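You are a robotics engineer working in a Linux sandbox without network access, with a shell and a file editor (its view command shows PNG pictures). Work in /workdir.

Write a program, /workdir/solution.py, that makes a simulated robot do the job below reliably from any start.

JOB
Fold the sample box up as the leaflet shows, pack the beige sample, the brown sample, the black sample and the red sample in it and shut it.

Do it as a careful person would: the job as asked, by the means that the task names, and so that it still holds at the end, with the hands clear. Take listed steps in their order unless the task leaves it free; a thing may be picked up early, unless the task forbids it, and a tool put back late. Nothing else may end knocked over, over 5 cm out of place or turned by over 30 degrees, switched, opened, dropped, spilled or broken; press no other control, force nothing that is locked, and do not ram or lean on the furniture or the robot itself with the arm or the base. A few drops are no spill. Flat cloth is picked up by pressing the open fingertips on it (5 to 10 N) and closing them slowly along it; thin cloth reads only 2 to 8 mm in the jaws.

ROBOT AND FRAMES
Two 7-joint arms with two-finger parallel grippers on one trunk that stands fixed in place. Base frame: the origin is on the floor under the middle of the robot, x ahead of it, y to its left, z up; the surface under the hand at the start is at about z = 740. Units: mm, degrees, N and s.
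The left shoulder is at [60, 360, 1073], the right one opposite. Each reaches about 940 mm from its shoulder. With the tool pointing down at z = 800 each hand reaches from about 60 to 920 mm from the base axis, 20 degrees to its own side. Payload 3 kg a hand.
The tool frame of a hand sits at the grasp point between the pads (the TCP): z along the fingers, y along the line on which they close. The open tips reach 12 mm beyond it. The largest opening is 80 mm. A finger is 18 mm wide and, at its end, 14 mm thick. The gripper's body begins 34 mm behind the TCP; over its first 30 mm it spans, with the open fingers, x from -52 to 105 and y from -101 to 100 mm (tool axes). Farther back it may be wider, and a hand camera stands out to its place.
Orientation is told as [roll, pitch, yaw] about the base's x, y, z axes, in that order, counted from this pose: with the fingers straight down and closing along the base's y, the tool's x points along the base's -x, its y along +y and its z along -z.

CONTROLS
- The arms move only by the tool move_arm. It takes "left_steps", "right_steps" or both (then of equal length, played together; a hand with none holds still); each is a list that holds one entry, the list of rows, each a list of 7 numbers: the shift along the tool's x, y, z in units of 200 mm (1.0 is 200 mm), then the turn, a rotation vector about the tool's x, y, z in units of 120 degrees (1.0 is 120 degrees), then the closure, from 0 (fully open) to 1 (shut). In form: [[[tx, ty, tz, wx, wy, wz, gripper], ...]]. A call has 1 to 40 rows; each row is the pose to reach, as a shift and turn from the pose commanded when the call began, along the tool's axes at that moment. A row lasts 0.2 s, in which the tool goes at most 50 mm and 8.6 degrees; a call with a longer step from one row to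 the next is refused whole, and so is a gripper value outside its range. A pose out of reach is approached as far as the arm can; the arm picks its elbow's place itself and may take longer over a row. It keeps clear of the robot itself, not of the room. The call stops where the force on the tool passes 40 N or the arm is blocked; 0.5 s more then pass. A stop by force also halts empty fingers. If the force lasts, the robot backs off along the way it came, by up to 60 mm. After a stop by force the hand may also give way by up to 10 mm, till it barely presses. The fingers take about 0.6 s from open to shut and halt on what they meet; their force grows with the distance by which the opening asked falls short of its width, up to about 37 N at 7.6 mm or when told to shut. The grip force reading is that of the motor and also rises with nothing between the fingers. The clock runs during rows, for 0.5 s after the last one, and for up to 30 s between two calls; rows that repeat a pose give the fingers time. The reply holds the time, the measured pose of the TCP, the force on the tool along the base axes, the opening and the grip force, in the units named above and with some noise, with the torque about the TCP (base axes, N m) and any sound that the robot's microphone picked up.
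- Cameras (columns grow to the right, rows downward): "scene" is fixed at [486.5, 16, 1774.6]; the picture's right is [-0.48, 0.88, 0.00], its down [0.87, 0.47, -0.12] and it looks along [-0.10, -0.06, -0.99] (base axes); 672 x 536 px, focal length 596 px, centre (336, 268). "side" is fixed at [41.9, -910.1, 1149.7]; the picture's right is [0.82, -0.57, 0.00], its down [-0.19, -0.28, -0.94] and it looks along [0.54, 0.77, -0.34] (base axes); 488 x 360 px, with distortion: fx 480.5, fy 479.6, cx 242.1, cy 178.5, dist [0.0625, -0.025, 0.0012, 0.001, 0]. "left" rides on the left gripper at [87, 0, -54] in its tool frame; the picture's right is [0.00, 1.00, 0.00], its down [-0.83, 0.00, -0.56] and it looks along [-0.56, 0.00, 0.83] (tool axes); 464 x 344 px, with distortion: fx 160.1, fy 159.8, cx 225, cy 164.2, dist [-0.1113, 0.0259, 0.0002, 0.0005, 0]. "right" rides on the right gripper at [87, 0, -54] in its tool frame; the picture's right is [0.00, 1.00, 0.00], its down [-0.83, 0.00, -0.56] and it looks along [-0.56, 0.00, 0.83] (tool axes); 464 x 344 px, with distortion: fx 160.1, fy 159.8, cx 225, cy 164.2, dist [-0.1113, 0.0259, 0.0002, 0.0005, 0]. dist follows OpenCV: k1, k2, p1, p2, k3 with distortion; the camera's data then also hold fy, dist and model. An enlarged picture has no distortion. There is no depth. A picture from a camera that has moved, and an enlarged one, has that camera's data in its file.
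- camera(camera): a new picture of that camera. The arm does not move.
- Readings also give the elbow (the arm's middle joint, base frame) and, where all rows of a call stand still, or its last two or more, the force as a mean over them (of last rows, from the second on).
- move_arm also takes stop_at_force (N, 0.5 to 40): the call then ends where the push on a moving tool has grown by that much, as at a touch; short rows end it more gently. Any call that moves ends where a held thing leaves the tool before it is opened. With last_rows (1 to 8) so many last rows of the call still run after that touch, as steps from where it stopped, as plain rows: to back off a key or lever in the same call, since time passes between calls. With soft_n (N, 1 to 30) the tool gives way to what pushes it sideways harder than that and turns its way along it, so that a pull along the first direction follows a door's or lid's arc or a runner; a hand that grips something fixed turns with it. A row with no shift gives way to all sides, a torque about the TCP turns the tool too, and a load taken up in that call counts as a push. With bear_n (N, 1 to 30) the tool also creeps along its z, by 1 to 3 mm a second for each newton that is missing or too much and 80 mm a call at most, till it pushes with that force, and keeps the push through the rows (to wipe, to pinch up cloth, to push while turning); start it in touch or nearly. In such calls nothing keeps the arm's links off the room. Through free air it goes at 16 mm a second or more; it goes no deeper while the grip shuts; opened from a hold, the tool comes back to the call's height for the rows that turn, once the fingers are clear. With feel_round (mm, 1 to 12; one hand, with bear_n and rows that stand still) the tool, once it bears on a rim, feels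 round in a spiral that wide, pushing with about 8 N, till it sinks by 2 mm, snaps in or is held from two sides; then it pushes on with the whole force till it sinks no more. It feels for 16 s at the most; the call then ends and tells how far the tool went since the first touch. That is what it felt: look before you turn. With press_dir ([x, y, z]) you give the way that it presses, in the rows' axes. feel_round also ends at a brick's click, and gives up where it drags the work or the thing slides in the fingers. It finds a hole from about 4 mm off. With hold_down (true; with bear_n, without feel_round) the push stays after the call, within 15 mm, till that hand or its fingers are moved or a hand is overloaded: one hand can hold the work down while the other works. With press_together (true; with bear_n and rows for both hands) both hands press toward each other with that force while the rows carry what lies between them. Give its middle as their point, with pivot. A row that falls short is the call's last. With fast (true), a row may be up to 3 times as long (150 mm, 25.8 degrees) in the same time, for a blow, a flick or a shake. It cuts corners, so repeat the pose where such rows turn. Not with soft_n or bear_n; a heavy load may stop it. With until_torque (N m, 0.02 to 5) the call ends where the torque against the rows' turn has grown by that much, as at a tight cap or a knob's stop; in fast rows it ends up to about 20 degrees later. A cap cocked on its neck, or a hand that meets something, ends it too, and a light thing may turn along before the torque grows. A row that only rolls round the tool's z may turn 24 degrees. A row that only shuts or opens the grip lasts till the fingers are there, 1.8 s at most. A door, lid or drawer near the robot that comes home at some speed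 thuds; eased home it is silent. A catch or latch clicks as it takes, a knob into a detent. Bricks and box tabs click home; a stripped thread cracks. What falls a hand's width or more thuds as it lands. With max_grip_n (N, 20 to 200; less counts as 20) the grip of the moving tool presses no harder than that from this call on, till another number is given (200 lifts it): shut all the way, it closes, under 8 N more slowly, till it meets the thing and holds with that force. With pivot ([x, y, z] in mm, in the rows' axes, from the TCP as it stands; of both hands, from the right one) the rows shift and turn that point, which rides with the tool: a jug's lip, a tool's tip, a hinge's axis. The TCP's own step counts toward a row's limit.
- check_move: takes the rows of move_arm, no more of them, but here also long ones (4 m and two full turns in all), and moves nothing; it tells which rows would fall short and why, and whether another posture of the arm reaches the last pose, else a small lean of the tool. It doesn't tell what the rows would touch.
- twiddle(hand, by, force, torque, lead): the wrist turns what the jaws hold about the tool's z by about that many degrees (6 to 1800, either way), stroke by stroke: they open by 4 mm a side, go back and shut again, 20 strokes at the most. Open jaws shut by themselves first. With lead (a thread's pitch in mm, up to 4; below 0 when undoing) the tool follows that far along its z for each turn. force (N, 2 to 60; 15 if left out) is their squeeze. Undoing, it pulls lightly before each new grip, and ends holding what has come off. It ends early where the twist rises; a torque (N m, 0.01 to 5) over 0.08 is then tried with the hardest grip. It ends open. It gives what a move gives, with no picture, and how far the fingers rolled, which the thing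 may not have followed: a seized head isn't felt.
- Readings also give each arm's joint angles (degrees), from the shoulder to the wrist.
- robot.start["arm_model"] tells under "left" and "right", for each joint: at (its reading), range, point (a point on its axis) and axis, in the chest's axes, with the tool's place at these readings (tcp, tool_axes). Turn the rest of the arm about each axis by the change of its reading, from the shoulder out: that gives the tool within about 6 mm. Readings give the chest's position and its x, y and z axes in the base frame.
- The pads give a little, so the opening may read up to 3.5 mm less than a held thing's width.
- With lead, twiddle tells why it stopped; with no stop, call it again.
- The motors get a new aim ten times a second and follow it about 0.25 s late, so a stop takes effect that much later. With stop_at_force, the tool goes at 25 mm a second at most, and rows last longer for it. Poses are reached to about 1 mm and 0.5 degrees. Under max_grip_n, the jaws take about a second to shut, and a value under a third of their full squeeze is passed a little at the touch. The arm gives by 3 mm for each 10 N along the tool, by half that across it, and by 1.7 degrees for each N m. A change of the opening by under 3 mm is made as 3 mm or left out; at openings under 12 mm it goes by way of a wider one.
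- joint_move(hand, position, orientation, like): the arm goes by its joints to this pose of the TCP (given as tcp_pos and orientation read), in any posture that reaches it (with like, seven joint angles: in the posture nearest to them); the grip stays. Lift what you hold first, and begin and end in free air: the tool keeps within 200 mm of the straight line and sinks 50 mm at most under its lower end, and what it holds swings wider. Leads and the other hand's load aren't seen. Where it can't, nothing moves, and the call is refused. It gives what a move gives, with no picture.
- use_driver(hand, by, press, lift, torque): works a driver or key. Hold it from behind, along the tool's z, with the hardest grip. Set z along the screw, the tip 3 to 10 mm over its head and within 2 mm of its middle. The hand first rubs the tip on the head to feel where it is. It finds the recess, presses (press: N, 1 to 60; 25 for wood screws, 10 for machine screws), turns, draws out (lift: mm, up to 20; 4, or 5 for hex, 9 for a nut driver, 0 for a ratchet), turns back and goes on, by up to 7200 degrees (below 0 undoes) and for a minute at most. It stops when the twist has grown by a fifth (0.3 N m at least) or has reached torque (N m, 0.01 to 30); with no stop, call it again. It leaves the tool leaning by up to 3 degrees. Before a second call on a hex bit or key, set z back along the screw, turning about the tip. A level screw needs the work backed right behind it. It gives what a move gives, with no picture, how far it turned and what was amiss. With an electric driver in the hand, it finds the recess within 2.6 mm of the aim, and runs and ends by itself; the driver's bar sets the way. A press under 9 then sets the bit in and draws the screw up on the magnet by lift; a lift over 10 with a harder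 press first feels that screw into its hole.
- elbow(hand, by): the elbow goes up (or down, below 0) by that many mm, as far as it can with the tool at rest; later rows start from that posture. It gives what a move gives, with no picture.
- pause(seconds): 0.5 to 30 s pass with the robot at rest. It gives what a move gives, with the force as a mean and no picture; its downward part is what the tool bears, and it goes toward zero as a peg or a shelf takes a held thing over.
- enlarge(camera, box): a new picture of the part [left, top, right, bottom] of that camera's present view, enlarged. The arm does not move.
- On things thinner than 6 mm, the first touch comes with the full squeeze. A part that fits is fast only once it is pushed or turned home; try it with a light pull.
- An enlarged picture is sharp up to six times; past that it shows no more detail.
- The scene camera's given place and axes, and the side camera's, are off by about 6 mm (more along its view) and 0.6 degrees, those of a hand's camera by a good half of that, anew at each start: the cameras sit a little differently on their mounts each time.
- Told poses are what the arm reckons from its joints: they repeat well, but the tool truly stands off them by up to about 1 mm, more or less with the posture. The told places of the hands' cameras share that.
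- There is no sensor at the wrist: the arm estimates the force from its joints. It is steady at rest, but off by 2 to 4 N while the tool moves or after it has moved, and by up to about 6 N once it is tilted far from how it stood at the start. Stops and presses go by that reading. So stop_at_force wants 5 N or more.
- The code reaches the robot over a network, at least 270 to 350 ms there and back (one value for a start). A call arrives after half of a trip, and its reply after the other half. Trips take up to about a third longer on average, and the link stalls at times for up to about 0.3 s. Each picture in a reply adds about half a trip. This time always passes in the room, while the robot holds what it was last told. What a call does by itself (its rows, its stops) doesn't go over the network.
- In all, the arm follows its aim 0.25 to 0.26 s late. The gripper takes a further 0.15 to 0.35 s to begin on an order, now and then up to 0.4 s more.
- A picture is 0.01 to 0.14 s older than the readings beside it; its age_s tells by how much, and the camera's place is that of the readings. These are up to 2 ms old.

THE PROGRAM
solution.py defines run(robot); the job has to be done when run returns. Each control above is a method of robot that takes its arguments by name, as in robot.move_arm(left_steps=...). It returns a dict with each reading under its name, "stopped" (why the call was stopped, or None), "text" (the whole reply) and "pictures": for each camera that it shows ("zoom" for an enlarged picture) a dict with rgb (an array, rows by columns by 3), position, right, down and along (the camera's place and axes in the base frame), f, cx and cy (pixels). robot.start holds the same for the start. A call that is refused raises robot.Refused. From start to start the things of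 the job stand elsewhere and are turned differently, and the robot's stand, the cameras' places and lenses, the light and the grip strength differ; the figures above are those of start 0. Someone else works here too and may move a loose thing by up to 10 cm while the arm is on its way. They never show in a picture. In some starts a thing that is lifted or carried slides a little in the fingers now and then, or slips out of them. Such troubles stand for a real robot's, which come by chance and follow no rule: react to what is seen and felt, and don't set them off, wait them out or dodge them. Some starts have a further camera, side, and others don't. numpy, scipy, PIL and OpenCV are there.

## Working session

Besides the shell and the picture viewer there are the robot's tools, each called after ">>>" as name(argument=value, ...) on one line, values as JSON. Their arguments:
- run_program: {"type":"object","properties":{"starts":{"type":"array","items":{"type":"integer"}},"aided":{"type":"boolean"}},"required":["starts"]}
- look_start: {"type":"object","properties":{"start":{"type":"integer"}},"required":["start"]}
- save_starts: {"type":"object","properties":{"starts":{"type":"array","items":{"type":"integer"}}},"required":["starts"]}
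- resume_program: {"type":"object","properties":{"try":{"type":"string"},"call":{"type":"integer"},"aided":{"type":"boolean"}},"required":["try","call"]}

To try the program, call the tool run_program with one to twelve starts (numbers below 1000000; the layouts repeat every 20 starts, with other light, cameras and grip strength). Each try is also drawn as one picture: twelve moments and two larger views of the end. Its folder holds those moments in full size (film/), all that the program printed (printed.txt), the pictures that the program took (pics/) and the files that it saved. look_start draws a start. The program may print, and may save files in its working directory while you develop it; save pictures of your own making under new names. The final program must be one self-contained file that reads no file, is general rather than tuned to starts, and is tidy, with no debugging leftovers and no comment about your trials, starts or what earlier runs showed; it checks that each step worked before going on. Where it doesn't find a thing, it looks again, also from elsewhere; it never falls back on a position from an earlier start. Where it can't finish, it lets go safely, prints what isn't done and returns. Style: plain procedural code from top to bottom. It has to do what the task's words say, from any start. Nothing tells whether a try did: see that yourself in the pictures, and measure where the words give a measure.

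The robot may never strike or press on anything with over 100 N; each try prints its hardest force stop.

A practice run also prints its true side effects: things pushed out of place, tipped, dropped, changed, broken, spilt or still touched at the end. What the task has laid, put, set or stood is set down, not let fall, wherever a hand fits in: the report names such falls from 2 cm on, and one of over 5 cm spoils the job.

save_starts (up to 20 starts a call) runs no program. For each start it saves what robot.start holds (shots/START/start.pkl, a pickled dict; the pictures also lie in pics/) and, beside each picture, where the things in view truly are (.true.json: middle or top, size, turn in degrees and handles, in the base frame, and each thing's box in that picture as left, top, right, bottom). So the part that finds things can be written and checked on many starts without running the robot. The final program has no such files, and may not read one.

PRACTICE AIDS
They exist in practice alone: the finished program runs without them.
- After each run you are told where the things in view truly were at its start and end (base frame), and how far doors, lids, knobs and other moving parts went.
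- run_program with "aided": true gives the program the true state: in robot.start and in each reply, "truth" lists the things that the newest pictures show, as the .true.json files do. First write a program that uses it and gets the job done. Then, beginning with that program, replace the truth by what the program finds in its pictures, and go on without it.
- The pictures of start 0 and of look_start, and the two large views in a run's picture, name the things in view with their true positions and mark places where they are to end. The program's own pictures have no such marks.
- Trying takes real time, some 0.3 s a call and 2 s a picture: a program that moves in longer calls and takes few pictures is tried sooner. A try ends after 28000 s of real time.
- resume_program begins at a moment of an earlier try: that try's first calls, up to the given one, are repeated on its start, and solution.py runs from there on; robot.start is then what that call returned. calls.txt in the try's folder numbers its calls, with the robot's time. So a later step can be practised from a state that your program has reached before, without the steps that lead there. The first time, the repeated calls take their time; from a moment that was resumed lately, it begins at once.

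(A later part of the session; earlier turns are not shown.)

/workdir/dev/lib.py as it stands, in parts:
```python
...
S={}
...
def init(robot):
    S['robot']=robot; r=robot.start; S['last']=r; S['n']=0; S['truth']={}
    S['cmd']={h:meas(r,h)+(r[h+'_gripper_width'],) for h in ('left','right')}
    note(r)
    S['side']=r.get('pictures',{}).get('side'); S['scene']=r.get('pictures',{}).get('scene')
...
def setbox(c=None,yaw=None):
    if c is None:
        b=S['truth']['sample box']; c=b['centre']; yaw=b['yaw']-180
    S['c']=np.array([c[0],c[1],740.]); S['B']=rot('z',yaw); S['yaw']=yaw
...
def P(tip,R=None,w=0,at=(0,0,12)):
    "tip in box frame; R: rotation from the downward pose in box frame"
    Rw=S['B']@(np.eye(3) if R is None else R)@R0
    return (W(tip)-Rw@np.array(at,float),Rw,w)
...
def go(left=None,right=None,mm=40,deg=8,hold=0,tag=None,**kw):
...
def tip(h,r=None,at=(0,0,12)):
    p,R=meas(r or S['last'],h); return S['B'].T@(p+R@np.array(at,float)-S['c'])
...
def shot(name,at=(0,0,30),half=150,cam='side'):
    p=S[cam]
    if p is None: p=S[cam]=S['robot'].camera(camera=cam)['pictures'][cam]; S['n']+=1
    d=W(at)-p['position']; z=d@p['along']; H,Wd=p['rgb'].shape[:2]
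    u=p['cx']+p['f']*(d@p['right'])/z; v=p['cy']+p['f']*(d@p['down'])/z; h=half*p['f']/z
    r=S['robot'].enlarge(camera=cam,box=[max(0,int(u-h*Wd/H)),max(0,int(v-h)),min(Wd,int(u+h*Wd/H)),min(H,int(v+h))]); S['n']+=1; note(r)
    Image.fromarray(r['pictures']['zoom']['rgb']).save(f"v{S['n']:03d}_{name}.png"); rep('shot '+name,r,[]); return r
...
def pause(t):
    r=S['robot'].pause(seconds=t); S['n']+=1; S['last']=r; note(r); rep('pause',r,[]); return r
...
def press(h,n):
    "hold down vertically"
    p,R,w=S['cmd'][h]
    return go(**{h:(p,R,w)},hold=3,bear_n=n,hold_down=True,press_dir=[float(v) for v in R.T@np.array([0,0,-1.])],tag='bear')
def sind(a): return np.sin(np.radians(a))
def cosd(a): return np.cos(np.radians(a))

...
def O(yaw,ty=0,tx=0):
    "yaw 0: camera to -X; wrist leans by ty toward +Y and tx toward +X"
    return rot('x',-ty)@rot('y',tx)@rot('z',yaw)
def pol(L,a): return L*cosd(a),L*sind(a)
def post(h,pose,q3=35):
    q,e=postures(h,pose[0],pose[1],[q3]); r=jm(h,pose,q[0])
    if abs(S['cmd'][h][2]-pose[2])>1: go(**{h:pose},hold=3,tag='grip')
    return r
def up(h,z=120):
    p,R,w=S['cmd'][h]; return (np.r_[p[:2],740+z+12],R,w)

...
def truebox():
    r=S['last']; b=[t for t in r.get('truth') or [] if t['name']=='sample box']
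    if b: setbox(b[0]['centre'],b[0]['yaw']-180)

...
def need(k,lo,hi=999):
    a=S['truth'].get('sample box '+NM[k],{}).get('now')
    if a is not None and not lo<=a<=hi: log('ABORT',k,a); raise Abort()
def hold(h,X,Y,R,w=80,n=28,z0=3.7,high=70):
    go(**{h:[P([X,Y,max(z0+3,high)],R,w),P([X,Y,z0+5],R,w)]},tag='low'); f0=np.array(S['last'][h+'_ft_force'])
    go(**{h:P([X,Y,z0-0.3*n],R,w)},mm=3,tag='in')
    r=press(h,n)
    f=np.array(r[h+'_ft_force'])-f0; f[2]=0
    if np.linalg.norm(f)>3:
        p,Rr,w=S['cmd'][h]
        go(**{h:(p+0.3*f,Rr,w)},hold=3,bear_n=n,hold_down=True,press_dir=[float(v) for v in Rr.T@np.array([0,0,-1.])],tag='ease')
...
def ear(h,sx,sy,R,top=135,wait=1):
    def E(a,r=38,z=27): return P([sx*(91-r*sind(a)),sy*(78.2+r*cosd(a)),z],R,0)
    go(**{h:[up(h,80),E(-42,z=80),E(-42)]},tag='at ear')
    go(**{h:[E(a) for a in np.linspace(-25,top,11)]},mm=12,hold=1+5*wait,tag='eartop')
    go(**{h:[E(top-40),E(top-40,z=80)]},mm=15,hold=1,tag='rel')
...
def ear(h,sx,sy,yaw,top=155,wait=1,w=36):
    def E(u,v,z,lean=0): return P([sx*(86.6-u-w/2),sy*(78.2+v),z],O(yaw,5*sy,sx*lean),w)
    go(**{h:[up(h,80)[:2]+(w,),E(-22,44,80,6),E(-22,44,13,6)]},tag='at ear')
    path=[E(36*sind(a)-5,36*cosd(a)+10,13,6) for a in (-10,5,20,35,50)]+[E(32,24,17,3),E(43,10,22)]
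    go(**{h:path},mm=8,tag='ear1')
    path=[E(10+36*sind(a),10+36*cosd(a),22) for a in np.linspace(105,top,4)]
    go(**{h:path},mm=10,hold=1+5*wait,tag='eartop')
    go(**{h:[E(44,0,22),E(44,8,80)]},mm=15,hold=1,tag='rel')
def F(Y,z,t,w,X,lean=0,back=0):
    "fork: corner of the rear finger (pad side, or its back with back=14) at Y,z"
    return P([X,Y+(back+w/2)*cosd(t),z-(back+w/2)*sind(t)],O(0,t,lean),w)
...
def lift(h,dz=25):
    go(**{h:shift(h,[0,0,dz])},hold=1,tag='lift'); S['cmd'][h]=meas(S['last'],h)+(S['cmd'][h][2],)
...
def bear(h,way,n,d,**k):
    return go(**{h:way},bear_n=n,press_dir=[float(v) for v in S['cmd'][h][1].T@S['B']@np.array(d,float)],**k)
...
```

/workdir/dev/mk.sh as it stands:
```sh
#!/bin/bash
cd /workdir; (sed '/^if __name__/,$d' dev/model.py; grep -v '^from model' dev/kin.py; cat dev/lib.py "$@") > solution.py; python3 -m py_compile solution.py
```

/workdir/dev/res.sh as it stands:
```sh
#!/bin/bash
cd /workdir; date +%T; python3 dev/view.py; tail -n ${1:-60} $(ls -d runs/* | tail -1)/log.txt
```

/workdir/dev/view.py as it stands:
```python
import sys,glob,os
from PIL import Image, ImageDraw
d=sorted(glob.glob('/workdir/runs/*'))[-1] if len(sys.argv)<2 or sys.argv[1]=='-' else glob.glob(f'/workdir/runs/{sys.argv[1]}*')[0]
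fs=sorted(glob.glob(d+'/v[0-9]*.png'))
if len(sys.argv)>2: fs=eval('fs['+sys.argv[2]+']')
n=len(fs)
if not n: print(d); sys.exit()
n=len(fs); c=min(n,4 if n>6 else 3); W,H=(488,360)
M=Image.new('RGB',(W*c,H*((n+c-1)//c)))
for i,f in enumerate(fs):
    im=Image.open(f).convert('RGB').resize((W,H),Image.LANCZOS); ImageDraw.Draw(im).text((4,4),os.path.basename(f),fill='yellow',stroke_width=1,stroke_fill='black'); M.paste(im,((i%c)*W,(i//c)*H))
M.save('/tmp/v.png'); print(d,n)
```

View /tmp/v.png

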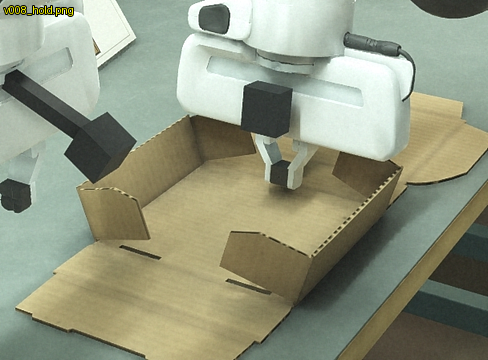

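```bash
cd /workdir
python3 - <<'EOF'
import json,glob
for i in range(20):
    f=glob.glob(f'/workdir/shots/{i}/pics/*scene*.true.json')[0]
    T=json.load(open(f))['things']; print(i,[ (t['centre'][2]) for t in T if t['name'] in('sample box','sample')],end='; ')
EOF
cat >> dev/lib.py <<'EOF'
def sidefold(h,sg,Y,R,hinge=86.6,L=47,top=143,wait=4,key=None):
    z0=0
    Q=lambda u,z: P([sg*(hinge+u+14),Y,z+z0],R,0)
    G=lambda w,**k: go(**{h:w},**k)
    G([Q(L+7,80),Q(L+7,10),Q(L+7,4)],hold=1,tag='over')
    G([Q(L+7,-5)],mm=1.2,stop_at_force=5,tag='table'); z0=tip(h)[2]
    G([Q(L+7,0.3),Q(L-2,0.3)],mm=4,hold=1,tag='edge')
    bear(h,[Q(L-2,0.3)]*3+[Q(*pol(L-2,a)) for a in (4,10,17,24,31,38,45)],10,[-sg,0,0],tag='p1')
    G([Q(L+4,30),Q(L+4,4)],mm=10,hold=1,tag='rel')
    need(key,5)
    G([Q(L*cosd(a)-3.5,max(2,L*sind(a)-11)) for a in (15,22,31,40,50,62,75)],mm=6,hold=1,tag='p2')
    G([Q(*pol(L-11,a)) for a in np.linspace(90,top,5)],mm=8,hold=1,tag='top')
    while wait>0: pause(min(wait,30)); wait-=30
    G([Q(*pol(L-11,110)),Q(25,L-10),Q(25,80)],mm=15,hold=1,tag='rel')
def frontwall(h='left'):
    G=lambda p,**k: go(**{h:p},**k); hinge=81.6; L=102.4; z0=0
    Q=lambda u,z: F(hinge+u,z+z0,0,0,45,6,14)
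    G([Q(L+7,80),Q(L+7,10),Q(L+7,4)],hold=2,tag='over')
    G([Q(L+7,-5)],mm=1.2,stop_at_force=5,tag='table'); z0=tip(h)[2]
    if S['last']['right_ft_force'][2]<15: press('right',28)
    G([Q(L+7,0.3),Q(L-2,0.3)],mm=3,hold=1,tag='edge')
    bear(h,[Q(L-2,0.3)]*3+[Q(L-2-z*z/80,z) for z in (3,8,14,20,27,34,41,47,52)],9,[0,-1,0],tag='p1')
    H=lambda u,z,t=20,X=45,lean=0: P([X,hinge+u-40*cosd(t),z+z0+40*sind(t)],O(0,t,lean),80)
    G([Q(L+10,60),H(L+8,60),H(L+8,6)],mm=20,hold=1,tag='rel')
    need('top',3)
    G([H(96,7),H(82,18),H(66,42),H(42,62,20,52,5),H(14,68,20,58,10),H(0,70,20,58,10)],mm=8,hold=15,tag='hook')
    shot('wall',(0,90,50),120)
    G([H(45,66,20,58,10),H(75,66,20,58,10),H(75,110,20,58,10)],mm=15,hold=1,tag='rel')
EOF
cat > dev/e3.py <<'EOF'
def main(robot):
    init(robot); S['both']=1
    setbox(); RR=O(90,-5); S['cmd']['right']=S['cmd']['right'][:2]+(0,)
    sidefold('right',1,-55,RR,top=144,wait=30,key="sF")
    sidefold('right',-1,-55,RR,top=144,wait=60,key="sN")
    pause(20)
    ear('right',-1,-1,90); ear('right',1,-1,90)
    shot('s',(0,0,30),150)
EOF
dev/mk.sh dev/e3.py
```

```text
0 [741.0, 749.0, 749.0, 749.0, 749.0]; 1 [741.0, 749.0, 749.0, 749.0, 749.0]; 2 [741.0, 749.0, 749.0, 749.0, 749.0]; 3 [741.0, 749.0, 749.0, 749.0, 749.0]; 4 [741.0, 749.0, 749.0, 749.0, 749.0]; 5 [741.0, 749.0, 749.0, 749.0, 749.0]; 6 [741.0, 749.0, 749.0, 749.0, 749.0]; 7 [741.0, 749.0, 749.0, 749.0, 749.0]; 8 [741.0, 749.0, 749.0, 749.0, 749.0]; 9 [741.0, 749.0, 749.0, 749.0, 749.0]; 10 [741.0, 749.0, 749.0, 749.0, 749.0]; 11 [741.0, 749.0, 749.0, 749.0, 749.0]; 12 [741.0, 749.0, 749.0, 749.0, 749.0]; 13 [741.0, 749.0, 749.0, 749.0, 749.0]; 14 [741.0, 749.0, 749.0, 749.0, 749.0]; 15 [741.0, 749.0, 749.0, 749.0, 749.0]; 16 [741.0, 749.0, 749.0, 749.0, 749.0]; 17 [741.0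, 749.0, 749.0, 749.0, 749.0]; 18 [741.0, 749.0, 749.0, 749.0, 749.0]; 19 [741.0, 749.0, 749.0, 749.0, 749.0]; 
```

>>> resume_program(try="022_start18", call=41, aided=true)

```text
start 18: the program ran to its end; ended at 267 s after 30 calls; force stops 0; side effects: sample box is still touched; sample box inner is still touched; picture: runs/031_start18/film.png
truly, at the start (base frame, mm): sample box middle [500.0, -123.0, 741.0], turned 166.0 degrees; sample middle [681.0, 218.0, 749.0], turned 77.0 degrees; sample box inside top [500.0, -125.0, 743.0], turned 166.0 degrees; sample middle [537.0, 168.0, 749.0], turned 127.0 degrees; sample middle [688.0, 109.0, 749.0], turned -169.0 degrees; sample middle [444.0, 159.0, 749.0], turned -108.0 degrees; sample box back wall middle [476.0, -226.0, 741.0], turned to -0.0 degrees (shut 90.0, open 0.0); sample box right back ear middle [369.0, -200.0, 741.0], turned to 0.0 degrees (shut 90.0, open 0.0); sample box left back ear middle [583.0, -251.0, 741.0], turned to 0.0 degrees (shut 90.0, open 0.0); sample box right side middle [393.0, -98.0, 741.0], turned to -0.0 degrees (shut 90.0, open 0.0); sample box left side middle [607.0, -149.0, 741.0], turned to 0.0 degrees (shut 90.0, open 0.0); sample box lid middle [452.0, -323.0, 741.0], turned to -0.0 degrees (shut 90.0, open 0.0); sample box front wall middle [525.0, -21.0, 741.0], turned to -0.0 degrees (shut 90.0, open 0.0); sample box right lid wing middle [354.0, -303.0, 741.0], turned to 0.0 degrees (shut 90.0, open 0.0); sample box left lid wing middle [549.0, -349.0, 741.0], turned to 0.0 degrees (shut 90.0, open 0.0); sample box wall top middle [531.0, 5.0, 741.0], turned to -0.0 degrees (shut 90.0, open 0.0)
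truly, at the end (base frame, mm): sample box middle [524.0, -5.0, 741.0], turned -180.0 degrees; sample middle [701.0, 330.0, 749.0], turned 180.0 degrees; sample box inside top [524.0, -7.0, 743.0], turned -180.0 degrees; sample middle [520.0, 330.0, 749.0], turned 180.0 degrees; sample middle [610.0, 330.0, 749.0], turned -180.0 degrees; sample middle [429.0, 330.0, 749.0], turned 0.0 degrees; sample box front wall middle [523.0, 100.0, 741.0], turned to -0.0 degrees (shut 90.0, open 0.0); sample box wall top middle [522.0, 127.0, 741.0], turned to -0.6 degrees (shut 90.0, open 0.0); sample box inner wall middle [522.0, 153.0, 741.0], turned to 0.7 degrees (shut 90.0, open 0.0); sample box left back ear middle [595.0, -88.0, 773.0], turned to 79.4 degrees (shut 90.0, open 0.0); sample box left front ear middle [618.0, 103.0, 763.0], turned to -0.9 degrees (shut 90.0, open 0.0); sample box back wall middle [524.0, -111.0, 741.0], turned to 0.0 degrees (shut 90.0, open 0.0); sample box right front ear middle [428.0, 101.0, 764.0], turned to -0.7 degrees (shut 90.0, open 0.0); sample box right back ear middle [455.0, -86.0, 772.0], turned to 85.8 degrees (shut 90.0, open 0.0); sample box left side middle [619.0, -5.0, 764.0], turned to 68.6 degrees (shut 90.0, open 0.0); sample box right side middle [429.0, -6.0, 764.0], turned to 71.0 degrees (shut 90.0, open 0.0)
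truly, parts that move: sample box back wall turns from 90 (shut) to 0 (open) degrees: -0 at the start, -0 to 0.1 on the way, 0 at the end; sample box right back ear turns from 90 (shut) to 0 (open) degrees: 0 at the start, -6.4 to 158.3 on the way, 85.8 at the end; sample box left back ear turns from 90 (shut) to 0 (open) degrees: 0 at the start, -3.7 to 147.1 on the way, 79.4 at the end; sample box right side turns from 90 (shut) to 0 (open) degrees: -0 at the start, -0 to 137.6 on the way, 71 at the end; sample box left side turns from 90 (shut) to 0 (open) degrees: 0 at the start, 0 to 136.3 on the way, 68.6 at the end; sample box lid turns from 90 (shut) to 0 (open) degrees: -0 at the start, -0 to -0 on the way, -0 at the end; sample box front wall turns from 90 (shut) to 0 (open) degrees: -0 at the start, -0 to -0 on the way, -0 at the end; sample box right lid wing turns from 90 (shut) to 0 (open) degrees: 0 at the start, 0 to 0.4 on the way, 0.3 at the end
```

```bash
cd /workdir; dev/res.sh 40 | cut -c1-200
```

```text
23:57:50
/workdir/runs/031_start18 1
[1] over 89.1 L F[-3.9  1.4 27.1] R tip[154.3 -55.1   3.7] err[-0.4 -0.1 -0.3] F[ 0.2 -0.5 -0.3] w0.0 g19 |   box[0. 0. 1.] dy0 tilt0 | 
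[2] table 91.3 L F[-3.8  1.2 27.1] R tip[154.6 -55.3   1.3] err[0. 0. 0.] F[ 0.3 -0.5  0. ] w0.0 g19 |   box[0. 0. 1.] dy0 tilt0 | stopped in row 6 (right hand): the force on the tool changed by as mu
[3] edge 93.3 L F[-3.8  1.2 27.2] R tip[146.5 -55.1   1.3] err[ 0.9 -0.2 -0.3] F[ 3.1 -1.1  0.2] w0.0 g18 |   box[0. 0. 1.] dy0 tilt0 | 
[4] p1 96.1 L F[-4.4  0.6 26.6] R tip[133.  -54.9  32.9] err[0. 0. 0.] F[ 0.5  0.5 -0.2] w0.0 g19 | sF=7  box[-1.  0.  1.] dy0 tilt0 | 
[5] rel 98.2 L F[-4.4  0.6 27. ] R tip[150.9 -55.3   4.9] err[-0.7 -0.4 -0.4] F[0.6 0.2 0.7] w0.0 g19 | sF=7  box[-1.  0.  1.] dy0 tilt0 | 
[6] p2 101.9 L F[-5.4  0.2 27.2] R tip[112.4 -55.7  40.2] err[ 3.  -0.8  4.4] F[ 7.5 -1.1  4.9] w0.0 g19 | sF=70  box[-2.  0.  1.] dy-1 tilt0 | 
[7] top 105.0 L F[-5.  -0.1 26.8] R tip[ 72.6 -54.4  26.6] err[1.1 0.5 4.1] F[ 3.3 -1.7  7.9] w0.0 g19 | sF=135 efF=-2 ebF=-2  box[-2.  0.  1.] dy-1 tilt0 | 
[8] pause 135.9 L F[-4.9 -0.2 26.9] R F[ 4.4 -1.   6.1] | sF=136 efF=-4 ebF=-4  box[-2.  0.  1.] dy-1 tilt0 | 
[9] rel 138.6 L F[-5.1  0.2 27.2] R tip[125.  -55.1  81.4] err[-0.6 -0.2  0.1] F[ 0.9  0.  -0.3] w0.0 g18 | sF=81  box[-2.  0.  1.] dy-1 tilt0 | 
[10] over 141.9 L F[-4.4  1.4 28.6] R tip[-154.5  -54.6    3.2] err[ 0.1  0.3 -0.8] F[ 1.1 -0.8  1. ] w0.0 g18 | sF=81  box[-2.  0.  1.] dy-1 tilt0 | 
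[11] table 143.7 L F[-4.6  1.5 29.1] R tip[-155.3  -54.2    1.4] err[0. 0. 0.] F[ 1.7 -1.  -0.5] w0.0 g19 | sF=81  box[-2.  0.  1.] dy-1 tilt0 | stopped in row 4 (right hand): the force on the tool ch
[12] edge 145.5 L F[-2.4  1.2 28.4] R tip[-148.   -55.9    1.6] err[-2.4 -0.9 -0.1] F[-7.3 -2.4  2.7] w0.0 g19 | sF=81  box[-1.  0.  1.] dy-1 tilt0 | 
[13] p1 148.5 L F[-0.6 -0.1 27.5] R tip[-131.9  -55.3   33. ] err[0. 0. 0.] F[ 0.   0.2 -0.7] w0.0 g19 | sF=81 sN=9  box[1. 0. 1.] dy0 tilt0 | 
[14] rel 150.5 L F[-0.6  0.1 27.1] R tip[-152.5  -55.4    5.4] err[-1.  -0.4 -0. ] F[ 0.4 -0.6  0. ] w0.0 g18 | sF=81 sN=9  box[1. 0. 1.] dy0 tilt0 | 
[15] p2 154.2 L F[ 0.5  0.  28.7] R tip[-112.1  -54.7   37.5] err[-2.8  0.3  1.7] F[-6.   0.3  6. ] w0.0 g19 | sF=81 sN=71  box[3. 0. 1.] dy1 tilt0 | 
[16] top 157.2 L F[ 0.6  0.  28.7] R tip[-72.5 -54.4  25.7] err[-1.1  0.6  3.1] F[-3.   0.3  8.2] w0.0 g18 | sF=81 sN=137 efN=-4 ebN=-4  box[3. 0. 1.] dy1 tilt0 | 
[17] pause 188.1 L F[ 0.6  0.  28.5] R F[-2.4  0.4  7.4] | sF=81 sN=138 efN=-6 ebN=-6  box[3. 0. 1.] dy1 tilt0 | 
[18] pause 219.0 L F[ 0.8  0.  28.5] R F[-2.5  0.4  7.2] | sF=81 sN=138 efN=-6 ebN=-6  box[3. 0. 1.] dy1 tilt0 | 
[19] rel 221.8 L F[ 0.7  0.1 28.6] R tip[-126.5  -55.2   81.3] err[-0.9 -0.2 -0.1] F[ 0.6 -0.3  0.4] w0.0 g19 | sF=81 sN=82  box[3. 0. 1.] dy1 tilt0 | 
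[20] pause 242.7 L F[ 0.4  0.3 28.8] R F[ 0.6 -0.2  0.4] | sF=81 sN=82  box[3. 0. 1.] dy1 tilt0 | 
[21] at ear 244.6 L F[-0.2 -0.5 29.4] R tip[ -90.5 -122.    13.5] err[0.1 0.2 0.5] F[0.8 0.2 1.3] w36.0 g0 | sN=82  box[3. 0. 1.] dy1 tilt0 | 
[22] ear1 248.4 L F[ 0.3 -0.3 28.2] R tip[-26.3 -88.1  22.7] err[-0.7  0.   0.7] F[ 0.6 -1.2 -0.5] w36.0 g0 | sN=78 ebN=92  box[3. 0. 1.] dy1 tilt0 | 
[23] eartop 251.9 L F[ 0.1  0.5 28.9] R tip[-44.  -55.9  22.4] err[-0.6 -0.4  0.4] F[ 1.9 -0.1 -1.4] w36.0 g0 | sF=81 sN=71 ebN=158  box[3. 0. 1.] dy1 tilt0 | 
[24] rel 254.1 L F[ 0.2  0.9 29.1] R tip[-25.7 -86.3  79.9] err[-1.1 -0.2 -0.1] F[ 1.5  0.5 -1.2] w36.0 g0 | sF=81 sN=71 ebN=86  box[3. 0. 1.] dy1 tilt0 | 
[25] at ear 256.4 L F[-0.3  0.  29.2] R tip[  91.1 -123.    13.6] err[ 0.4 -0.8  0.6] F[ 0.3 -0.3  0.1] w36.0 g0 | sF=81  box[3. 0. 1.] dy1 tilt0 | 
[26] ear1 260.3 L F[ 0.1  1.  29.1] R tip[ 25.2 -88.2  21.9] err[-0.4  0.  -0.1] F[ 1.  -1.3 -0.6] w36.0 g0 | sF=78 ebF=90 ebN=86  box[3. 0. 1.] dy0 tilt0 | 
[27] eartop 263.8 L F[ 0.   0.6 28.9] R tip[ 42.4 -55.6  22.3] err[-1.   0.   0.3] F[ 0.1 -0.7 -0.7] w36.0 g0 | sF=68 sN=71 ebF=147 ebN=86  box[3. 0. 1.] dy0 tilt0 | 
[28] rel 266.1 L F[-0.1  0.9 29. ] R tip[ 24.  -86.5  80.3] err[-0.6 -0.3  0.3] F[ 1.1  0.2 -1.3] w36.0 g0 | sF=69 sN=71 ebF=79 ebN=86  box[3. 0. 1.] dy0 tilt0 | 
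[30] shot s  | sF=69 sN=71 ebF=79 ebN=86  box[3. 0. 1.] dy0 tilt0 | 
```

```bash
cd /workdir
cat >> dev/lib.py <<'EOF'
def sidefold(h,sg,Y,R,hinge=86.6,L=47,top=154,wait=8,key=None):
    z0=0
    Q=lambda u,z: P([sg*(hinge+u+14),Y,z+z0],R,0)
    G=lambda w,**k: go(**{h:w},**k)
    G([Q(L+7,80),Q(L+7,10),Q(L+7,4)],hold=1,tag='over')
    G([Q(L+7,-5)],mm=1.2,stop_at_force=5,tag='table'); z0=tip(h)[2]
    G([Q(L+7,0.3),Q(L,0.3),Q(L-3,0.3),Q(L-6,0.2)]+[Q(*pol(L-7,a)) for a in (10,20,30,40,48)],mm=6,hold=1,tag='p1')
    G([Q(L+4,30),Q(L+4,3)],mm=10,hold=1,tag='rel')
    need(key,5)
    G([Q(L*cosd(a)-4,max(2,L*sind(a)-11)) for a in (15,22,31,40,50,62,75)],mm=6,hold=1,tag='p2')
    G([Q(*pol(L-11,a)) for a in np.linspace(90,top,6)],mm=8,hold=1,tag='top')
    pause(wait)
    G([Q(*pol(L-11,110)),Q(25,L-10),Q(25,80)],mm=15,hold=1,tag='rel')
def nudge(h,sx,Y,yaw,w=36):
    E=lambda u,z: P([sx*(88+u-w/2),Y,z],O(yaw,8*np.sign(Y)),w)
    go(**{h:[E(24,80),E(24,33)]},tag='at side'); go(**{h:E(0,33)},mm=6,hold=2,tag='nudge'); go(**{h:[E(14,33),E(14,80)]},mm=15,tag='rel')
def frontwall(h='left'):
    G=lambda p,**k: go(**{h:p},**k); hinge=81.6; L=102.4; z0=0
    Q=lambda u,z: F(hinge+u,z+z0,0,0,45,6,14)
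    G([Q(L+7,80),Q(L+7,10),Q(L+7,4)],hold=2,tag='over')
    G([Q(L+7,-5)],mm=1.2,stop_at_force=5,tag='table'); z0=tip(h)[2]
    if S['last']['right_ft_force'][2]<15: press('right',28)
    G([Q(L+7,0.3),Q(L,0.3),Q(L-3,0.3),Q(L-6,0.2)]+[Q(*pol(L-7-0.25*a,a)) for a in (6,12,20,28,36)],mm=8,hold=5,tag='p1')
    H=lambda u,z,t=20,X=45,lean=0: P([X,hinge+u-40*cosd(t),z+z0+40*sind(t)],O(0,t,lean),80)
    G([Q(L+10,60),H(L+8,60),H(L+8,6)],mm=20,hold=1,tag='rel')
    need('top',3)
    G([H(96,7),H(82,18),H(66,42),H(42,62,20,52,5),H(14,68,20,58,10),H(0,70,20,58,10)],mm=8,hold=15,tag='hook')
    G([H(45,66,20,58,10),H(75,66,20,58,10),H(75,110,20,58,10)],mm=15,hold=1,tag='rel')
EOF
cat > dev/e3.py <<'EOF'
def main(robot):
    init(robot); S['both']=1
    setbox(); RR=O(90,-5); S['cmd']['right']=S['cmd']['right'][:2]+(0,)
    sidefold('right',1,-55,RR,key="sF")
    sidefold('right',-1,-55,RR,key="sN")
    truebox()
    ear('right',-1,-1,90); ear('right',1,-1,90)
    go(right=[up('right',100),P([60,-130,100],RR,36)],tag='away')
    lift('left'); go(left=[up('left',100),P([0,200,100],O(0,0,10),80)],tag='away'); truebox()
    post('left',P([80,130,100],O(-90,5),36))
    HR=O(180,0,-10); post('right',P([0,-100,100],HR,80))
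    hold('right',0,-100,HR,80,28)
    ear('left',1,1,-90); ear('left',-1,1,-90)
    nudge('left',-1,52,-90); nudge('left',1,52,-90)
    go(left=P([60,200,100],O(-90,5),36),tag='away')
    post('left',P([45,230,100],O(0),0)); truebox()
    frontwall()
    shot('s',(0,60,30),150)
EOF
dev/mk.sh dev/e3.py
```

```text
(no output)
```

>>> resume_program(try="022_start18", call=41, aided=true)

```text
start 18: the program ran to its end; ended at 258 s after 60 calls; force stops 0; side effects: sample box is still touched; sample box lid is still touched; picture: runs/032_start18/film.png
truly, at the start (base frame, mm): sample box middle [500.0, -123.0, 741.0], turned 166.0 degrees; sample middle [681.0, 218.0, 749.0], turned 77.0 degrees; sample box inside top [500.0, -125.0, 743.0], turned 166.0 degrees; sample middle [537.0, 168.0, 749.0], turned 127.0 degrees; sample middle [688.0, 109.0, 749.0], turned -169.0 degrees; sample middle [444.0, 159.0, 749.0], turned -108.0 degrees; sample box back wall middle [476.0, -226.0, 741.0], turned to -0.0 degrees (shut 90.0, open 0.0); sample box right back ear middle [369.0, -200.0, 741.0], turned to 0.0 degrees (shut 90.0, open 0.0); sample box left back ear middle [583.0, -251.0, 741.0], turned to 0.0 degrees (shut 90.0, open 0.0); sample box right side middle [393.0, -98.0, 741.0], turned to -0.0 degrees (shut 90.0, open 0.0); sample box left side middle [607.0, -149.0, 741.0], turned to 0.0 degrees (shut 90.0, open 0.0); sample box lid middle [452.0, -323.0, 741.0], turned to -0.0 degrees (shut 90.0, open 0.0); sample box front wall middle [525.0, -21.0, 741.0], turned to -0.0 degrees (shut 90.0, open 0.0); sample box right lid wing middle [354.0, -303.0, 741.0], turned to 0.0 degrees (shut 90.0, open 0.0); sample box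 left lid wing middle [549.0, -349.0, 741.0], turned to 0.0 degrees (shut 90.0, open 0.0); sample box wall top middle [531.0, 5.0, 741.0], turned to -0.0 degrees (shut 90.0, open 0.0)
truly, at the end (base frame, mm): sample box middle [524.0, -5.0, 741.0], turned -180.0 degrees; sample middle [701.0, 330.0, 749.0], turned 180.0 degrees; sample box inside top [524.0, -7.0, 743.0], turned -180.0 degrees; sample middle [520.0, 330.0, 749.0], turned 180.0 degrees; sample middle [610.0, 330.0, 749.0], turned -180.0 degrees; sample middle [429.0, 330.0, 749.0], turned 0.0 degrees; sample box back wall middle [524.0, -110.0, 741.0], turned to 0.0 degrees (shut 90.0, open 0.0); sample box right back ear middle [462.0, -86.0, 767.0], turned to 84.1 degrees (shut 90.0, open 0.0); sample box left back ear middle [587.0, -85.0, 768.0], turned to 85.1 degrees (shut 90.0, open 0.0); sample box inner wall middle [523.0, 127.0, 798.0], turned to 3.3 degrees (shut 90.0, open 0.0); sample box lid middle [525.0, -210.0, 741.0], turned to -0.0 degrees (shut 90.0, open 0.0); sample box left front ear middle [583.0, 77.0, 768.0], turned to 83.8 degrees (shut 90.0, open 0.0); sample box wall top middle [523.0, 115.0, 775.0], turned to 19.4 degrees (shut 90.0, open 0.0); sample box right side middle [435.0, -5.0, 765.0], turned to 85.1 degrees (shut 90.0, open 0.0); sample box left side middle [613.0, -4.0, 765.0], turned to 83.3 degrees (shut 90.0, open 0.0); sample box front wall middle [523.0, 95.0, 757.0], turned to 39.8 degrees (shut 90.0, open 0.0)
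truly, parts that move: sample box back wall turns from 90 (shut) to 0 (open) degrees: -0 at the start, -0 to 0.1 on the way, 0 at the end; sample box right back ear turns from 90 (shut) to 0 (open) degrees: 0 at the start, -27.2 to 155.6 on the way, 84.1 at the end; sample box left back ear turns from 90 (shut) to 0 (open) degrees: 0 at the start, -19.8 to 156.9 on the way, 85.1 at the end; sample box right side turns from 90 (shut) to 0 (open) degrees: -0 at the start, -0 to 145.9 on the way, 85.1 at the end; sample box left side turns from 90 (shut) to 0 (open) degrees: 0 at the start, 0 to 143.2 on the way, 83.3 at the end; sample box lid turns from 90 (shut) to 0 (open) degrees: -0 at the start, -0.1 to -0 on the way, -0 at the end; sample box front wall turns from 90 (shut) to 0 (open) degrees: -0 at the start, -0 to 75.1 on the way, 39.8 at the end; sample box right lid wing turns from 90 (shut) to 0 (open) degrees: 0 at the start, 0 to 0.4 on the way, 0.4 at the end
```

```bash
cd /workdir; dev/res.sh 70 | cut -c1-190
```

```text
00:03:34
/workdir/runs/032_start18 1
[1] over 89.2 L F[-3.9  1.4 27.3] R tip[154.9 -55.6   3.3] err[ 0.2 -0.6 -0.7] F[ 0.2 -0.4 -0.2] w0.0 g19 |   box[0. 0. 1.] dy0 tilt0 | 
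[2] table 91.3 L F[-3.8  1.2 27.2] R tip[154.3 -55.5   1.3] err[0. 0. 0.] F[ 0.2 -0.3  0.1] w0.0 g19 |   box[0. 0. 1.] dy0 tilt0 | stopped in row 6 (right hand): the force on the tool change
[3] p1 95.3 L F[-5.6  1.4 28.3] R tip[131.2 -56.9  32.7] err[ 3.7 -2.   1.7] F[ 9.6 -2.   1.9] w0.0 g19 | sF=42  box[-2.  0.  1.] dy-1 tilt0 | 
[4] rel 97.6 L F[-5.4  1.1 28. ] R tip[151.4 -54.9   4.2] err[-0.2  0.  -0.1] F[2.  0.9 1.6] w0.0 g19 | sF=17  box[-2.  0.  1.] dy-1 tilt0 | 
[5] p2 101.2 L F[-5.5  1.2 28.2] R tip[110.3 -55.1  35.7] err[ 1.5 -0.2  0. ] F[ 4.3  1.  -1. ] w0.0 g19 | sF=75  box[-2.  0.  1.] dy-1 tilt0 | 
[6] top 104.8 L F[-5.   1.  27.6] R tip[ 70.8 -54.8  23.6] err[2.6 0.1 6.5] F[ 4.2 -0.7 11.7] w0.0 g19 | sF=140 efF=-10 ebF=-10  box[-2.  0.  1.] dy-1 tilt0 | 
[7] pause 113.6 L F[-4.9  0.9 27.5] R F[ 3.3 -0.5  9.7] | sF=143 efF=-20 ebF=-20  box[-2.  0.  1.] dy-1 tilt0 | 
[8] rel 116.3 L F[-5.3  1.5 28.1] R tip[126.3 -55.2  80.7] err[ 0.7 -0.3 -0.6] F[ 0.1 -0.5 -1.1] w0.0 g19 | sF=85 efF=-7 ebF=-7  box[-2.  0.  1.] dy-1 tilt0 | 
[9] over 119.6 L F[-4.2  0.9 27.5] R tip[-153.9  -55.9    4.1] err[ 0.7 -1.   0.1] F[ 1.5 -0.4  1.8] w0.0 g20 | sF=85 efF=-7  box[-2.  0.  1.] dy-1 tilt0 | 
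[10] table 121.4 L F[-4.2  1.3 27.6] R tip[-154.2  -56.5    1.6] err[0. 0. 0.] F[ 1.2 -1.7  1. ] w0.0 g19 | sF=85 efF=-7  box[-2.  0.  1.] dy-1 tilt0 | stopped in row 5 (right hand): the for
[11] p1 125.3 L F[-0.3  1.  27.5] R tip[-131.8  -56.6   30.4] err[-4.3 -1.6 -0.9] F[-11.2  -7.6   3. ] w0.0 g19 | sF=85 sN=39 efF=-7  box[3. 1. 1.] dy1 tilt0 | 
[12] rel 127.6 L F[-0.8  0.9 28.1] R tip[-151.8  -55.     4. ] err[-0.2  0.  -0.6] F[ 1.5 -0.6  0.7] w0.0 g18 | sF=85 sN=15 efF=-7  box[3. 1. 1.] dy1 tilt0 | 
[13] p2 131.3 L F[-0.1  0.5 27.3] R tip[-110.3  -53.7   37.1] err[-1.5  1.2  1.1] F[-5.9  0.   5.6] w0.0 g19 | sF=85 sN=73 efF=-7  box[3. 1. 1.] dy1 tilt0 | 
[14] top 134.7 L F[-0.2  0.6 27.3] R tip[-68.7 -53.5  22.3] err[-0.5  1.4  4.9] F[-5.5 -1.3 14. ] w0.0 g18 | sF=85 sN=143 efF=-7 efN=-16 ebN=-16  box[3. 1. 1.] dy1 tilt0 | 
[15] pause 143.6 L F[-0.2  0.7 27.5] R F[-2.8 -0.6 10.9] | sF=85 sN=146 efF=-7 efN=-27 ebN=-27  box[3. 1. 1.] dy1 tilt0 | 
[16] rel 146.2 L F[ 0.1  0.6 26.6] R tip[-125.7  -54.3   81.1] err[-0.1  0.7 -0.5] F[0.  0.5 0.3] w0.0 g19 | sF=85 sN=86 efF=-7 efN=-12 ebN=-12  box[3. 1. 1.] dy1 tilt0 | 
[17] at ear 148.1 L F[-1.   0.3 28.5] R tip[ -90.6 -121.7   13. ] err[-0.   0.5  0. ] F[ 0.4 -0.7 -1.1] w36.0 g0 | sN=86 efF=-7 efN=-12 ebN=-12  box[0. 0. 1.] dy0 tilt0 | 
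[18] ear1 152.0 L F[-0.5  0.8 27.9] R tip[-25.2 -87.6  21.8] err[ 0.5  0.7 -0.2] F[ 0.1 -0.9 -0.9] w36.0 g0 | sN=82 efF=-7 efN=-12 ebF=-7 ebN=91  box[0. 0. 1.] dy0 tilt0 | 
[19] eartop 155.5 L F[-0.7  0.8 28. ] R tip[-42.9 -54.8  21.5] err[ 0.5  0.9 -0.5] F[ 1.6 -0.3  0.2] w36.0 g0 | sF=85 sN=76 efF=-7 efN=-12 ebF=-7 ebN=156  box[0. 0. 1.] dy0 tilt0 | 
[20] rel 157.7 L F[-1.   1.3 28.4] R tip[-24.8 -85.6  79.7] err[-0.2  0.7 -0.3] F[ 0.1 -1.  -0.7] w36.0 g0 | sF=85 sN=76 efF=-7 efN=-12 ebF=-7 ebN=84  box[0. 0. 1.] dy0 tilt0 | 
[21] at ear 159.9 L F[-1.1  0.9 28.9] R tip[  91.2 -121.5   12.8] err[ 0.6  0.6 -0.2] F[ 1.7 -0.2  0.4] w36.0 g0 | sF=85 efF=-7 efN=-12 ebF=-7  box[0. 0. 1.] dy0 tilt0 | 
[22] ear1 163.8 L F[-0.9  0.6 28.1] R tip[ 25.7 -88.1  21.3] err[ 0.1  0.1 -0.7] F[ 1.3 -1.5 -0.4] w36.0 g0 | sF=82 efF=-7 efN=-12 ebF=91 ebN=84  box[0. 0. 1.] dy0 tilt0 | 
[23] eartop 167.3 L F[-0.8  0.8 28. ] R tip[ 43.4 -54.8  21.2] err[ 0.   0.8 -0.8] F[ 0.   0.2 -1.2] w36.0 g0 | sF=74 sN=76 efF=-7 efN=-12 ebF=157 ebN=84  box[0. 0. 1.] dy0 tilt0 | 
[24] rel 169.6 L F[-0.8  0.6 28.1] R tip[ 24.6 -85.6  79.4] err[-0.   0.6 -0.6] F[-0.1  0.3 -1.2] w36.0 g0 | sF=74 sN=76 efF=-7 efN=-12 ebF=85 ebN=84  box[0. 0. 1.] dy0 tilt0 | 
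[25] away 171.1 L F[-1.2  1.3 28.7] R tip[  60.5 -129.7   99. ] err[ 0.5  0.3 -1. ] F[0.  0.1 0.1] w36.0 g0 | sF=74 sN=76 efF=-7 efN=-12 ebF=85  box[0. 0. 1.] dy0 tilt0 | 
[26] lift 172.4 L tip[-5.  97.1 14.9] err[ -3.1   2.  -14.2] F[-0.  -0.1 -2.3] w79.9 g0 R F[ 0.7 -0.8  0.2] | sF=74 sN=76 efF=-7 efN=-12 ebF=85  box[-1.  0.  1.] dy0 tilt0 | 
[27] away 174.4 L tip[  0.5 199.2 100.5] err[ 0.4 -0.8  0.5] F[-0.2 -0.9 -1.6] w79.9 g0 R F[ 0.8 -1.1 -0.9] | sF=74 efF=-7 ebF=85 ebN=84  box[-1.  0.  1.] dy0 tilt0 | 
[28] jm 177.4 L tip[ 79.6 129.9  99.9] err[-0.4 -0.1 -0.1] F[ 1.1  0.9 -2.4] w79.9 g0 R F[ 0.6  0.6 -0.2] | sF=74 efF=-7 ebF=85 ebN=84  box[0. 0. 1.] dy0 tilt0 | 
[29] grip 179.4 L tip[ 79.5 130.  100. ] err[-0.5 -0.   0. ] F[ 1.2  1.  -2.4] w36.0 g0 R F[ 0.6  0.6 -0.2] | sF=74 efF=-7 ebF=85 ebN=84  box[0. 0. 1.] dy0 tilt0 | 
[30] jm 182.2 L F[ 1.  -0.1 -1.8] R tip[   0.2 -100.    99.8] err[ 0.2  0.  -0.2] F[ 0.7 -0.5  0.5] w36.0 g0 | sF=74 sN=76 efF=-7 ebF=85 ebN=84  box[0. 0. 1.] dy0 tilt0 | 
[31] grip 184.2 L F[ 1.1 -0.2 -1.8] R tip[  0.1 -99.6  99.7] err[ 0.   0.4 -0.3] F[ 1.  -0.3  0.4] w79.9 g0 | sF=74 sN=76 efF=-7 ebF=85 ebN=84  box[0. 0. 1.] dy0 tilt0 | 
[32] low 185.7 L F[-0.2  0.  -3.1] R tip[ -0.3 -99.3   8.8] err[-0.3  0.7  0.1] F[-0.2 -0.3  1.5] w79.9 g0 | sF=74 sN=76 efF=-7 ebF=85 ebN=84  box[0. 0. 1.] dy0 tilt0 | 
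[33] in 187.6 L F[-0.1  0.5 -3. ] R tip[   0.5 -100.2    4.4] err[ 0.4 -0.2  9.1] F[-3.7 -5.2 22.9] w79.6 g0 | sF=74 sN=76 efF=-7 ebF=85 ebN=84  box[0. 0. 1.] dy0 tilt0 | 
[34] bear 189.3 L F[-0.2  0.5 -3. ] R tip[   0.6 -100.2    4.3] err[0. 0. 0.] F[-4.6 -6.  28.2] w79.6 g0 | sF=74 sN=76 efF=-7 ebF=85 ebN=84  box[0. 0. 1.] dy0 tilt0 | 
[35] ease 191.0 L F[-0.1  0.5 -3. ] R tip[   0.5 -100.2    4.4] err[0. 0. 0.] F[-1.7 -2.2 28.9] w79.6 g0 | sF=74 sN=76 efF=-7 ebF=85 ebN=84  box[0. 0. 1.] dy0 tilt0 | 
[36] at ear 192.7 L tip[ 90.9 122.4  13. ] err[0.3 0.3 0. ] F[-0.7  0.  -0.5] w36.0 g0 R F[-2.  -2.4 29.5] | sF=74 sN=76 efF=-7 ebF=85 ebN=84  box[0. 0. 1.] dy0 tilt0 | 
[37] ear1 196.6 L tip[25.2 88.5 22.5] err[-0.3  0.3  0.5] F[ 0.4  1.3 -0.2] w36.0 g0 R F[-1.  -1.7 28. ] | sF=80 efF=89 efN=-12 ebF=85 ebN=84  box[0. 0. 1.] dy0 tilt0 | 
[38] eartop 200.1 L tip[43.  55.4 22.2] err[-0.3 -0.2  0.2] F[-2.2  1.3 -1.6] w36.0 g0 R F[-1.4 -2.  28.8] | sF=73 sN=76 efF=154 ebF=85 ebN=84  box[0. 0. 1.] dy0 tilt0 | 
[39] rel 202.5 L tip[23.9 86.5 80. ] err[-0.7  0.3  0. ] F[ 0.7  1.  -3.6] w36.0 g0 R F[-1.4 -2.3 29.1] | sF=73 sN=76 efF=84 ebF=85 ebN=84  box[0. 0. 1.] dy0 tilt0 | 
[40] at ear 204.9 L tip[-90.9 122.1  13. ] err[-0.3 -0.1  0. ] F[-1.   0.1 -0.9] w36.0 g0 R F[-1.7 -1.4 28.9] | sF=73 sN=76 efN=-12 ebF=85 ebN=84  box[0. 0. 1.] dy0 tilt0 | 
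[41] ear1 208.9 L tip[-25.6  87.9  22.2] err[-0.1 -0.3  0.2] F[-0.9  0.7 -1.4] w36.0 g0 R F[-1.5 -2.  28.5] | sN=81 efF=84 efN=90 ebF=85 ebN=84  box[0. 0. 1.] dy0 tilt0 | 
[42] eartop 212.4 L tip[-43.7  55.3  22.3] err[-0.3 -0.2  0.3] F[ 0.8  0.5 -2.7] w36.0 g0 R F[-1.7 -2.1 29.1] | sN=75 efF=84 efN=154 ebF=85 ebN=84  box[0. 0. 1.] dy0 tilt0 | 
[43] rel 214.7 L tip[-25.   86.8  79.9] err[-0.5  0.6 -0.1] F[ 0.6 -0.7 -2.1] w36.0 g0 R F[-1.7 -2.3 29.3] | sN=75 efF=84 efN=84 ebF=85 ebN=84  box[0. 0. 1.] dy0 tilt0 | 
[44] at side 216.4 L tip[-94.2  51.9  33.8] err[-0.2 -0.1  0.8] F[-0.6 -0.2 -0.2] w36.0 g0 R F[-2.  -1.7 27.6] | sF=73 sN=75 efN=84 ebF=85 ebN=84  box[0. 0. 1.] dy0 tilt0 | 
[45] nudge 218.5 L tip[-70.6  51.9  33.8] err[-0.6 -0.   0.8] F[-1.3  0.8 -1.5] w36.0 g0 R F[-1.1 -1.7 26.7] | sF=73 sN=90 efN=84 ebF=85 ebN=84  box[0. 0. 1.] dy0 tilt0 | 
[46] rel 220.5 L tip[-84.4  52.4  79.7] err[-0.4  0.4 -0.3] F[ 0.4  1.7 -1.4] w36.0 g0 R F[-1.4 -2.1 27.1] | sF=73 sN=87 efN=84 ebF=85 ebN=84  box[0. 0. 1.] dy0 tilt0 | 
[47] at side 222.8 L tip[93.6 51.7 32.8] err[-0.4 -0.3 -0.2] F[ 0.1  0.1 -1. ] w36.0 g0 R F[-1.5 -1.8 28.6] | sF=73 sN=87 efF=84 ebF=85 ebN=84  box[0. 0. 1.] dy0 tilt0 | 
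[48] nudge 225.0 L tip[69.6 51.4 33. ] err[-0.4 -0.6  0. ] F[ 0.7  1.7 -1.9] w36.0 g0 R F[-1.6 -2.  29.1] | sF=90 efF=84 efN=84 ebF=85 ebN=84  box[0. 0. 1.] dy0 tilt0 | 
[49] rel 226.9 L tip[83.4 52.1 80. ] err[-0.6  0.1  0. ] F[-0.6  0.5 -1.7] w36.0 g0 R F[-1.6 -2.4 28.8] | sF=85 sN=87 efF=84 ebF=85 ebN=84  box[0. 0. 1.] dy0 tilt0 | 
[50] away 229.4 L tip[ 59.8 199.3  99.5] err[-0.2 -0.7 -0.5] F[ 0.2 -0.3 -0.6] w36.0 g0 R F[ 0.   0.  28.5] | sF=85 sN=87 efF=84 ebF=85 ebN=84  box[0. 0. 1.] dy0 tilt0 | 
[51] jm 232.6 L tip[ 45.1 229.3  99.9] err[ 0.1 -0.7 -0.1] F[ 0.3 -0.3 -1.4] w36.0 g0 R F[-0.  -0.1 28.4] | sF=85 sN=87 ebF=85 ebN=84  box[0. 0. 1.] dy0 tilt0 | 
[52] grip 234.7 L tip[ 44.8 229.5  99.9] err[-0.3 -0.4 -0.1] F[ 0.8 -0.1 -1.7] w0.0 g19 R F[ 0.1  0.1 28.2] | sF=85 sN=87 ebF=85 ebN=84  box[0. 0. 1.] dy0 tilt0 | 
[53] over 236.9 L tip[ 45.4 204.9   3.9] err[ 0.4 -0.1 -0.1] F[ 0.1 -1.  -1.3] w0.0 g19 R F[-1.7 -2.  29.2] | sF=85 sN=87 efF=84 ebF=85 ebN=84  box[0. 0. 1.] dy0 tilt0 | 
[54] table 238.8 L tip[ 45.  204.4   1.2] err[0. 0. 0.] F[-0.5 -0.2 -1.3] w0.0 g19 R F[-1.6 -1.9 29. ] | sF=85 sN=87 efF=84 ebF=85 ebN=84  box[0. 0. 1.] dy0 tilt0 | stopped in row 5 (left ha
[55] p1 243.5 L tip[ 46.6 167.3  52.6] err[1.7 1.8 0.6] F[-0.   5.6  0.9] w0.0 g19 R F[-1.1 -2.5 26.6] | sF=85 sN=87 efF=84 ebF=85 ebN=84 fw=5 top=41 in=15  box[-0. -1.  1.] dy-1 tilt0 | 
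[56] rel 246.3 L tip[ 45.6 154.7  20.6] err[ 0.6  0.3 -0.2] F[ 0.5  0.2 -1.2] w79.9 g0 R F[-1.5 -1.6 29. ] | sN=87 efF=84 efN=84 ebF=85 ebN=84 top=17  box[-0. -1.  1.] dy-1 tilt0 | 
[57] hook 254.2 L tip[58.7 45.  85.8] err[0.7 1.  1. ] F[-0.2  2.2  2.3] w79.9 g0 R F[-1.3 -2.  28.7] | sF=83 sN=85 efF=87 ebF=85 ebN=84 fw=75 top=33 in=8  box[ 1. -1.  1.] dy-1 tilt0 | 
[58] rel 257.2 L tip[ 58.7 118.8 124.7] err[ 0.7 -0.2 -0.1] F[ 1.7  0.8 -2.3] w79.9 g0 R F[-1.2 -1.8 28.5] | sF=83 sN=85 efF=84 ebF=85 ebN=84 fw=40 top=19 in=3  box[ 1. -1.  1.] dy-1 tilt0 |
[60] shot s  | sF=83 sN=85 efF=84 ebF=85 ebN=84 fw=40 top=19 in=3  box[ 1. -1.  1.] dy-1 tilt0 | 
```

```bash
cd /workdir
cat > dev/e3.py <<'EOF'
def main(robot):
    init(robot); S['both']=1
    setbox()
    h='left'; G=lambda p,**k: go(**{h:p},**k)
    B=lambda Y,z,t=25: F(Y,z,t,70,58,10,14)
    C=lambda Y,z,t,w: F(Y,z,t,w,58,10)
    G([B(150,125),B(150,70),B(118,78)],mm=20,hold=1,tag='behind')
    G([B(90,84),B(68,78)],mm=8,hold=1,tag='roll0')
    G([B(53,64)],mm=8,hold=1,tag='roll1')
    shot('roll1',(0,90,50),120)
    G([C(48,53,25,70)],mm=8,hold=1,tag='roll2')
    G([C(48,53,25,44)],mm=3,hold=3,tag='roll2b')
    shot('roll2',(0,90,50),120)
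    G([C(43,40,12,44)],mm=5,hold=1,tag='roll3')
    G([C(42,25,0,44)],mm=5,hold=1,tag='roll4')
    shot('roll4',(0,90,50),120)
EOF
dev/mk.sh dev/e3.py
```

```text
(no output)
```

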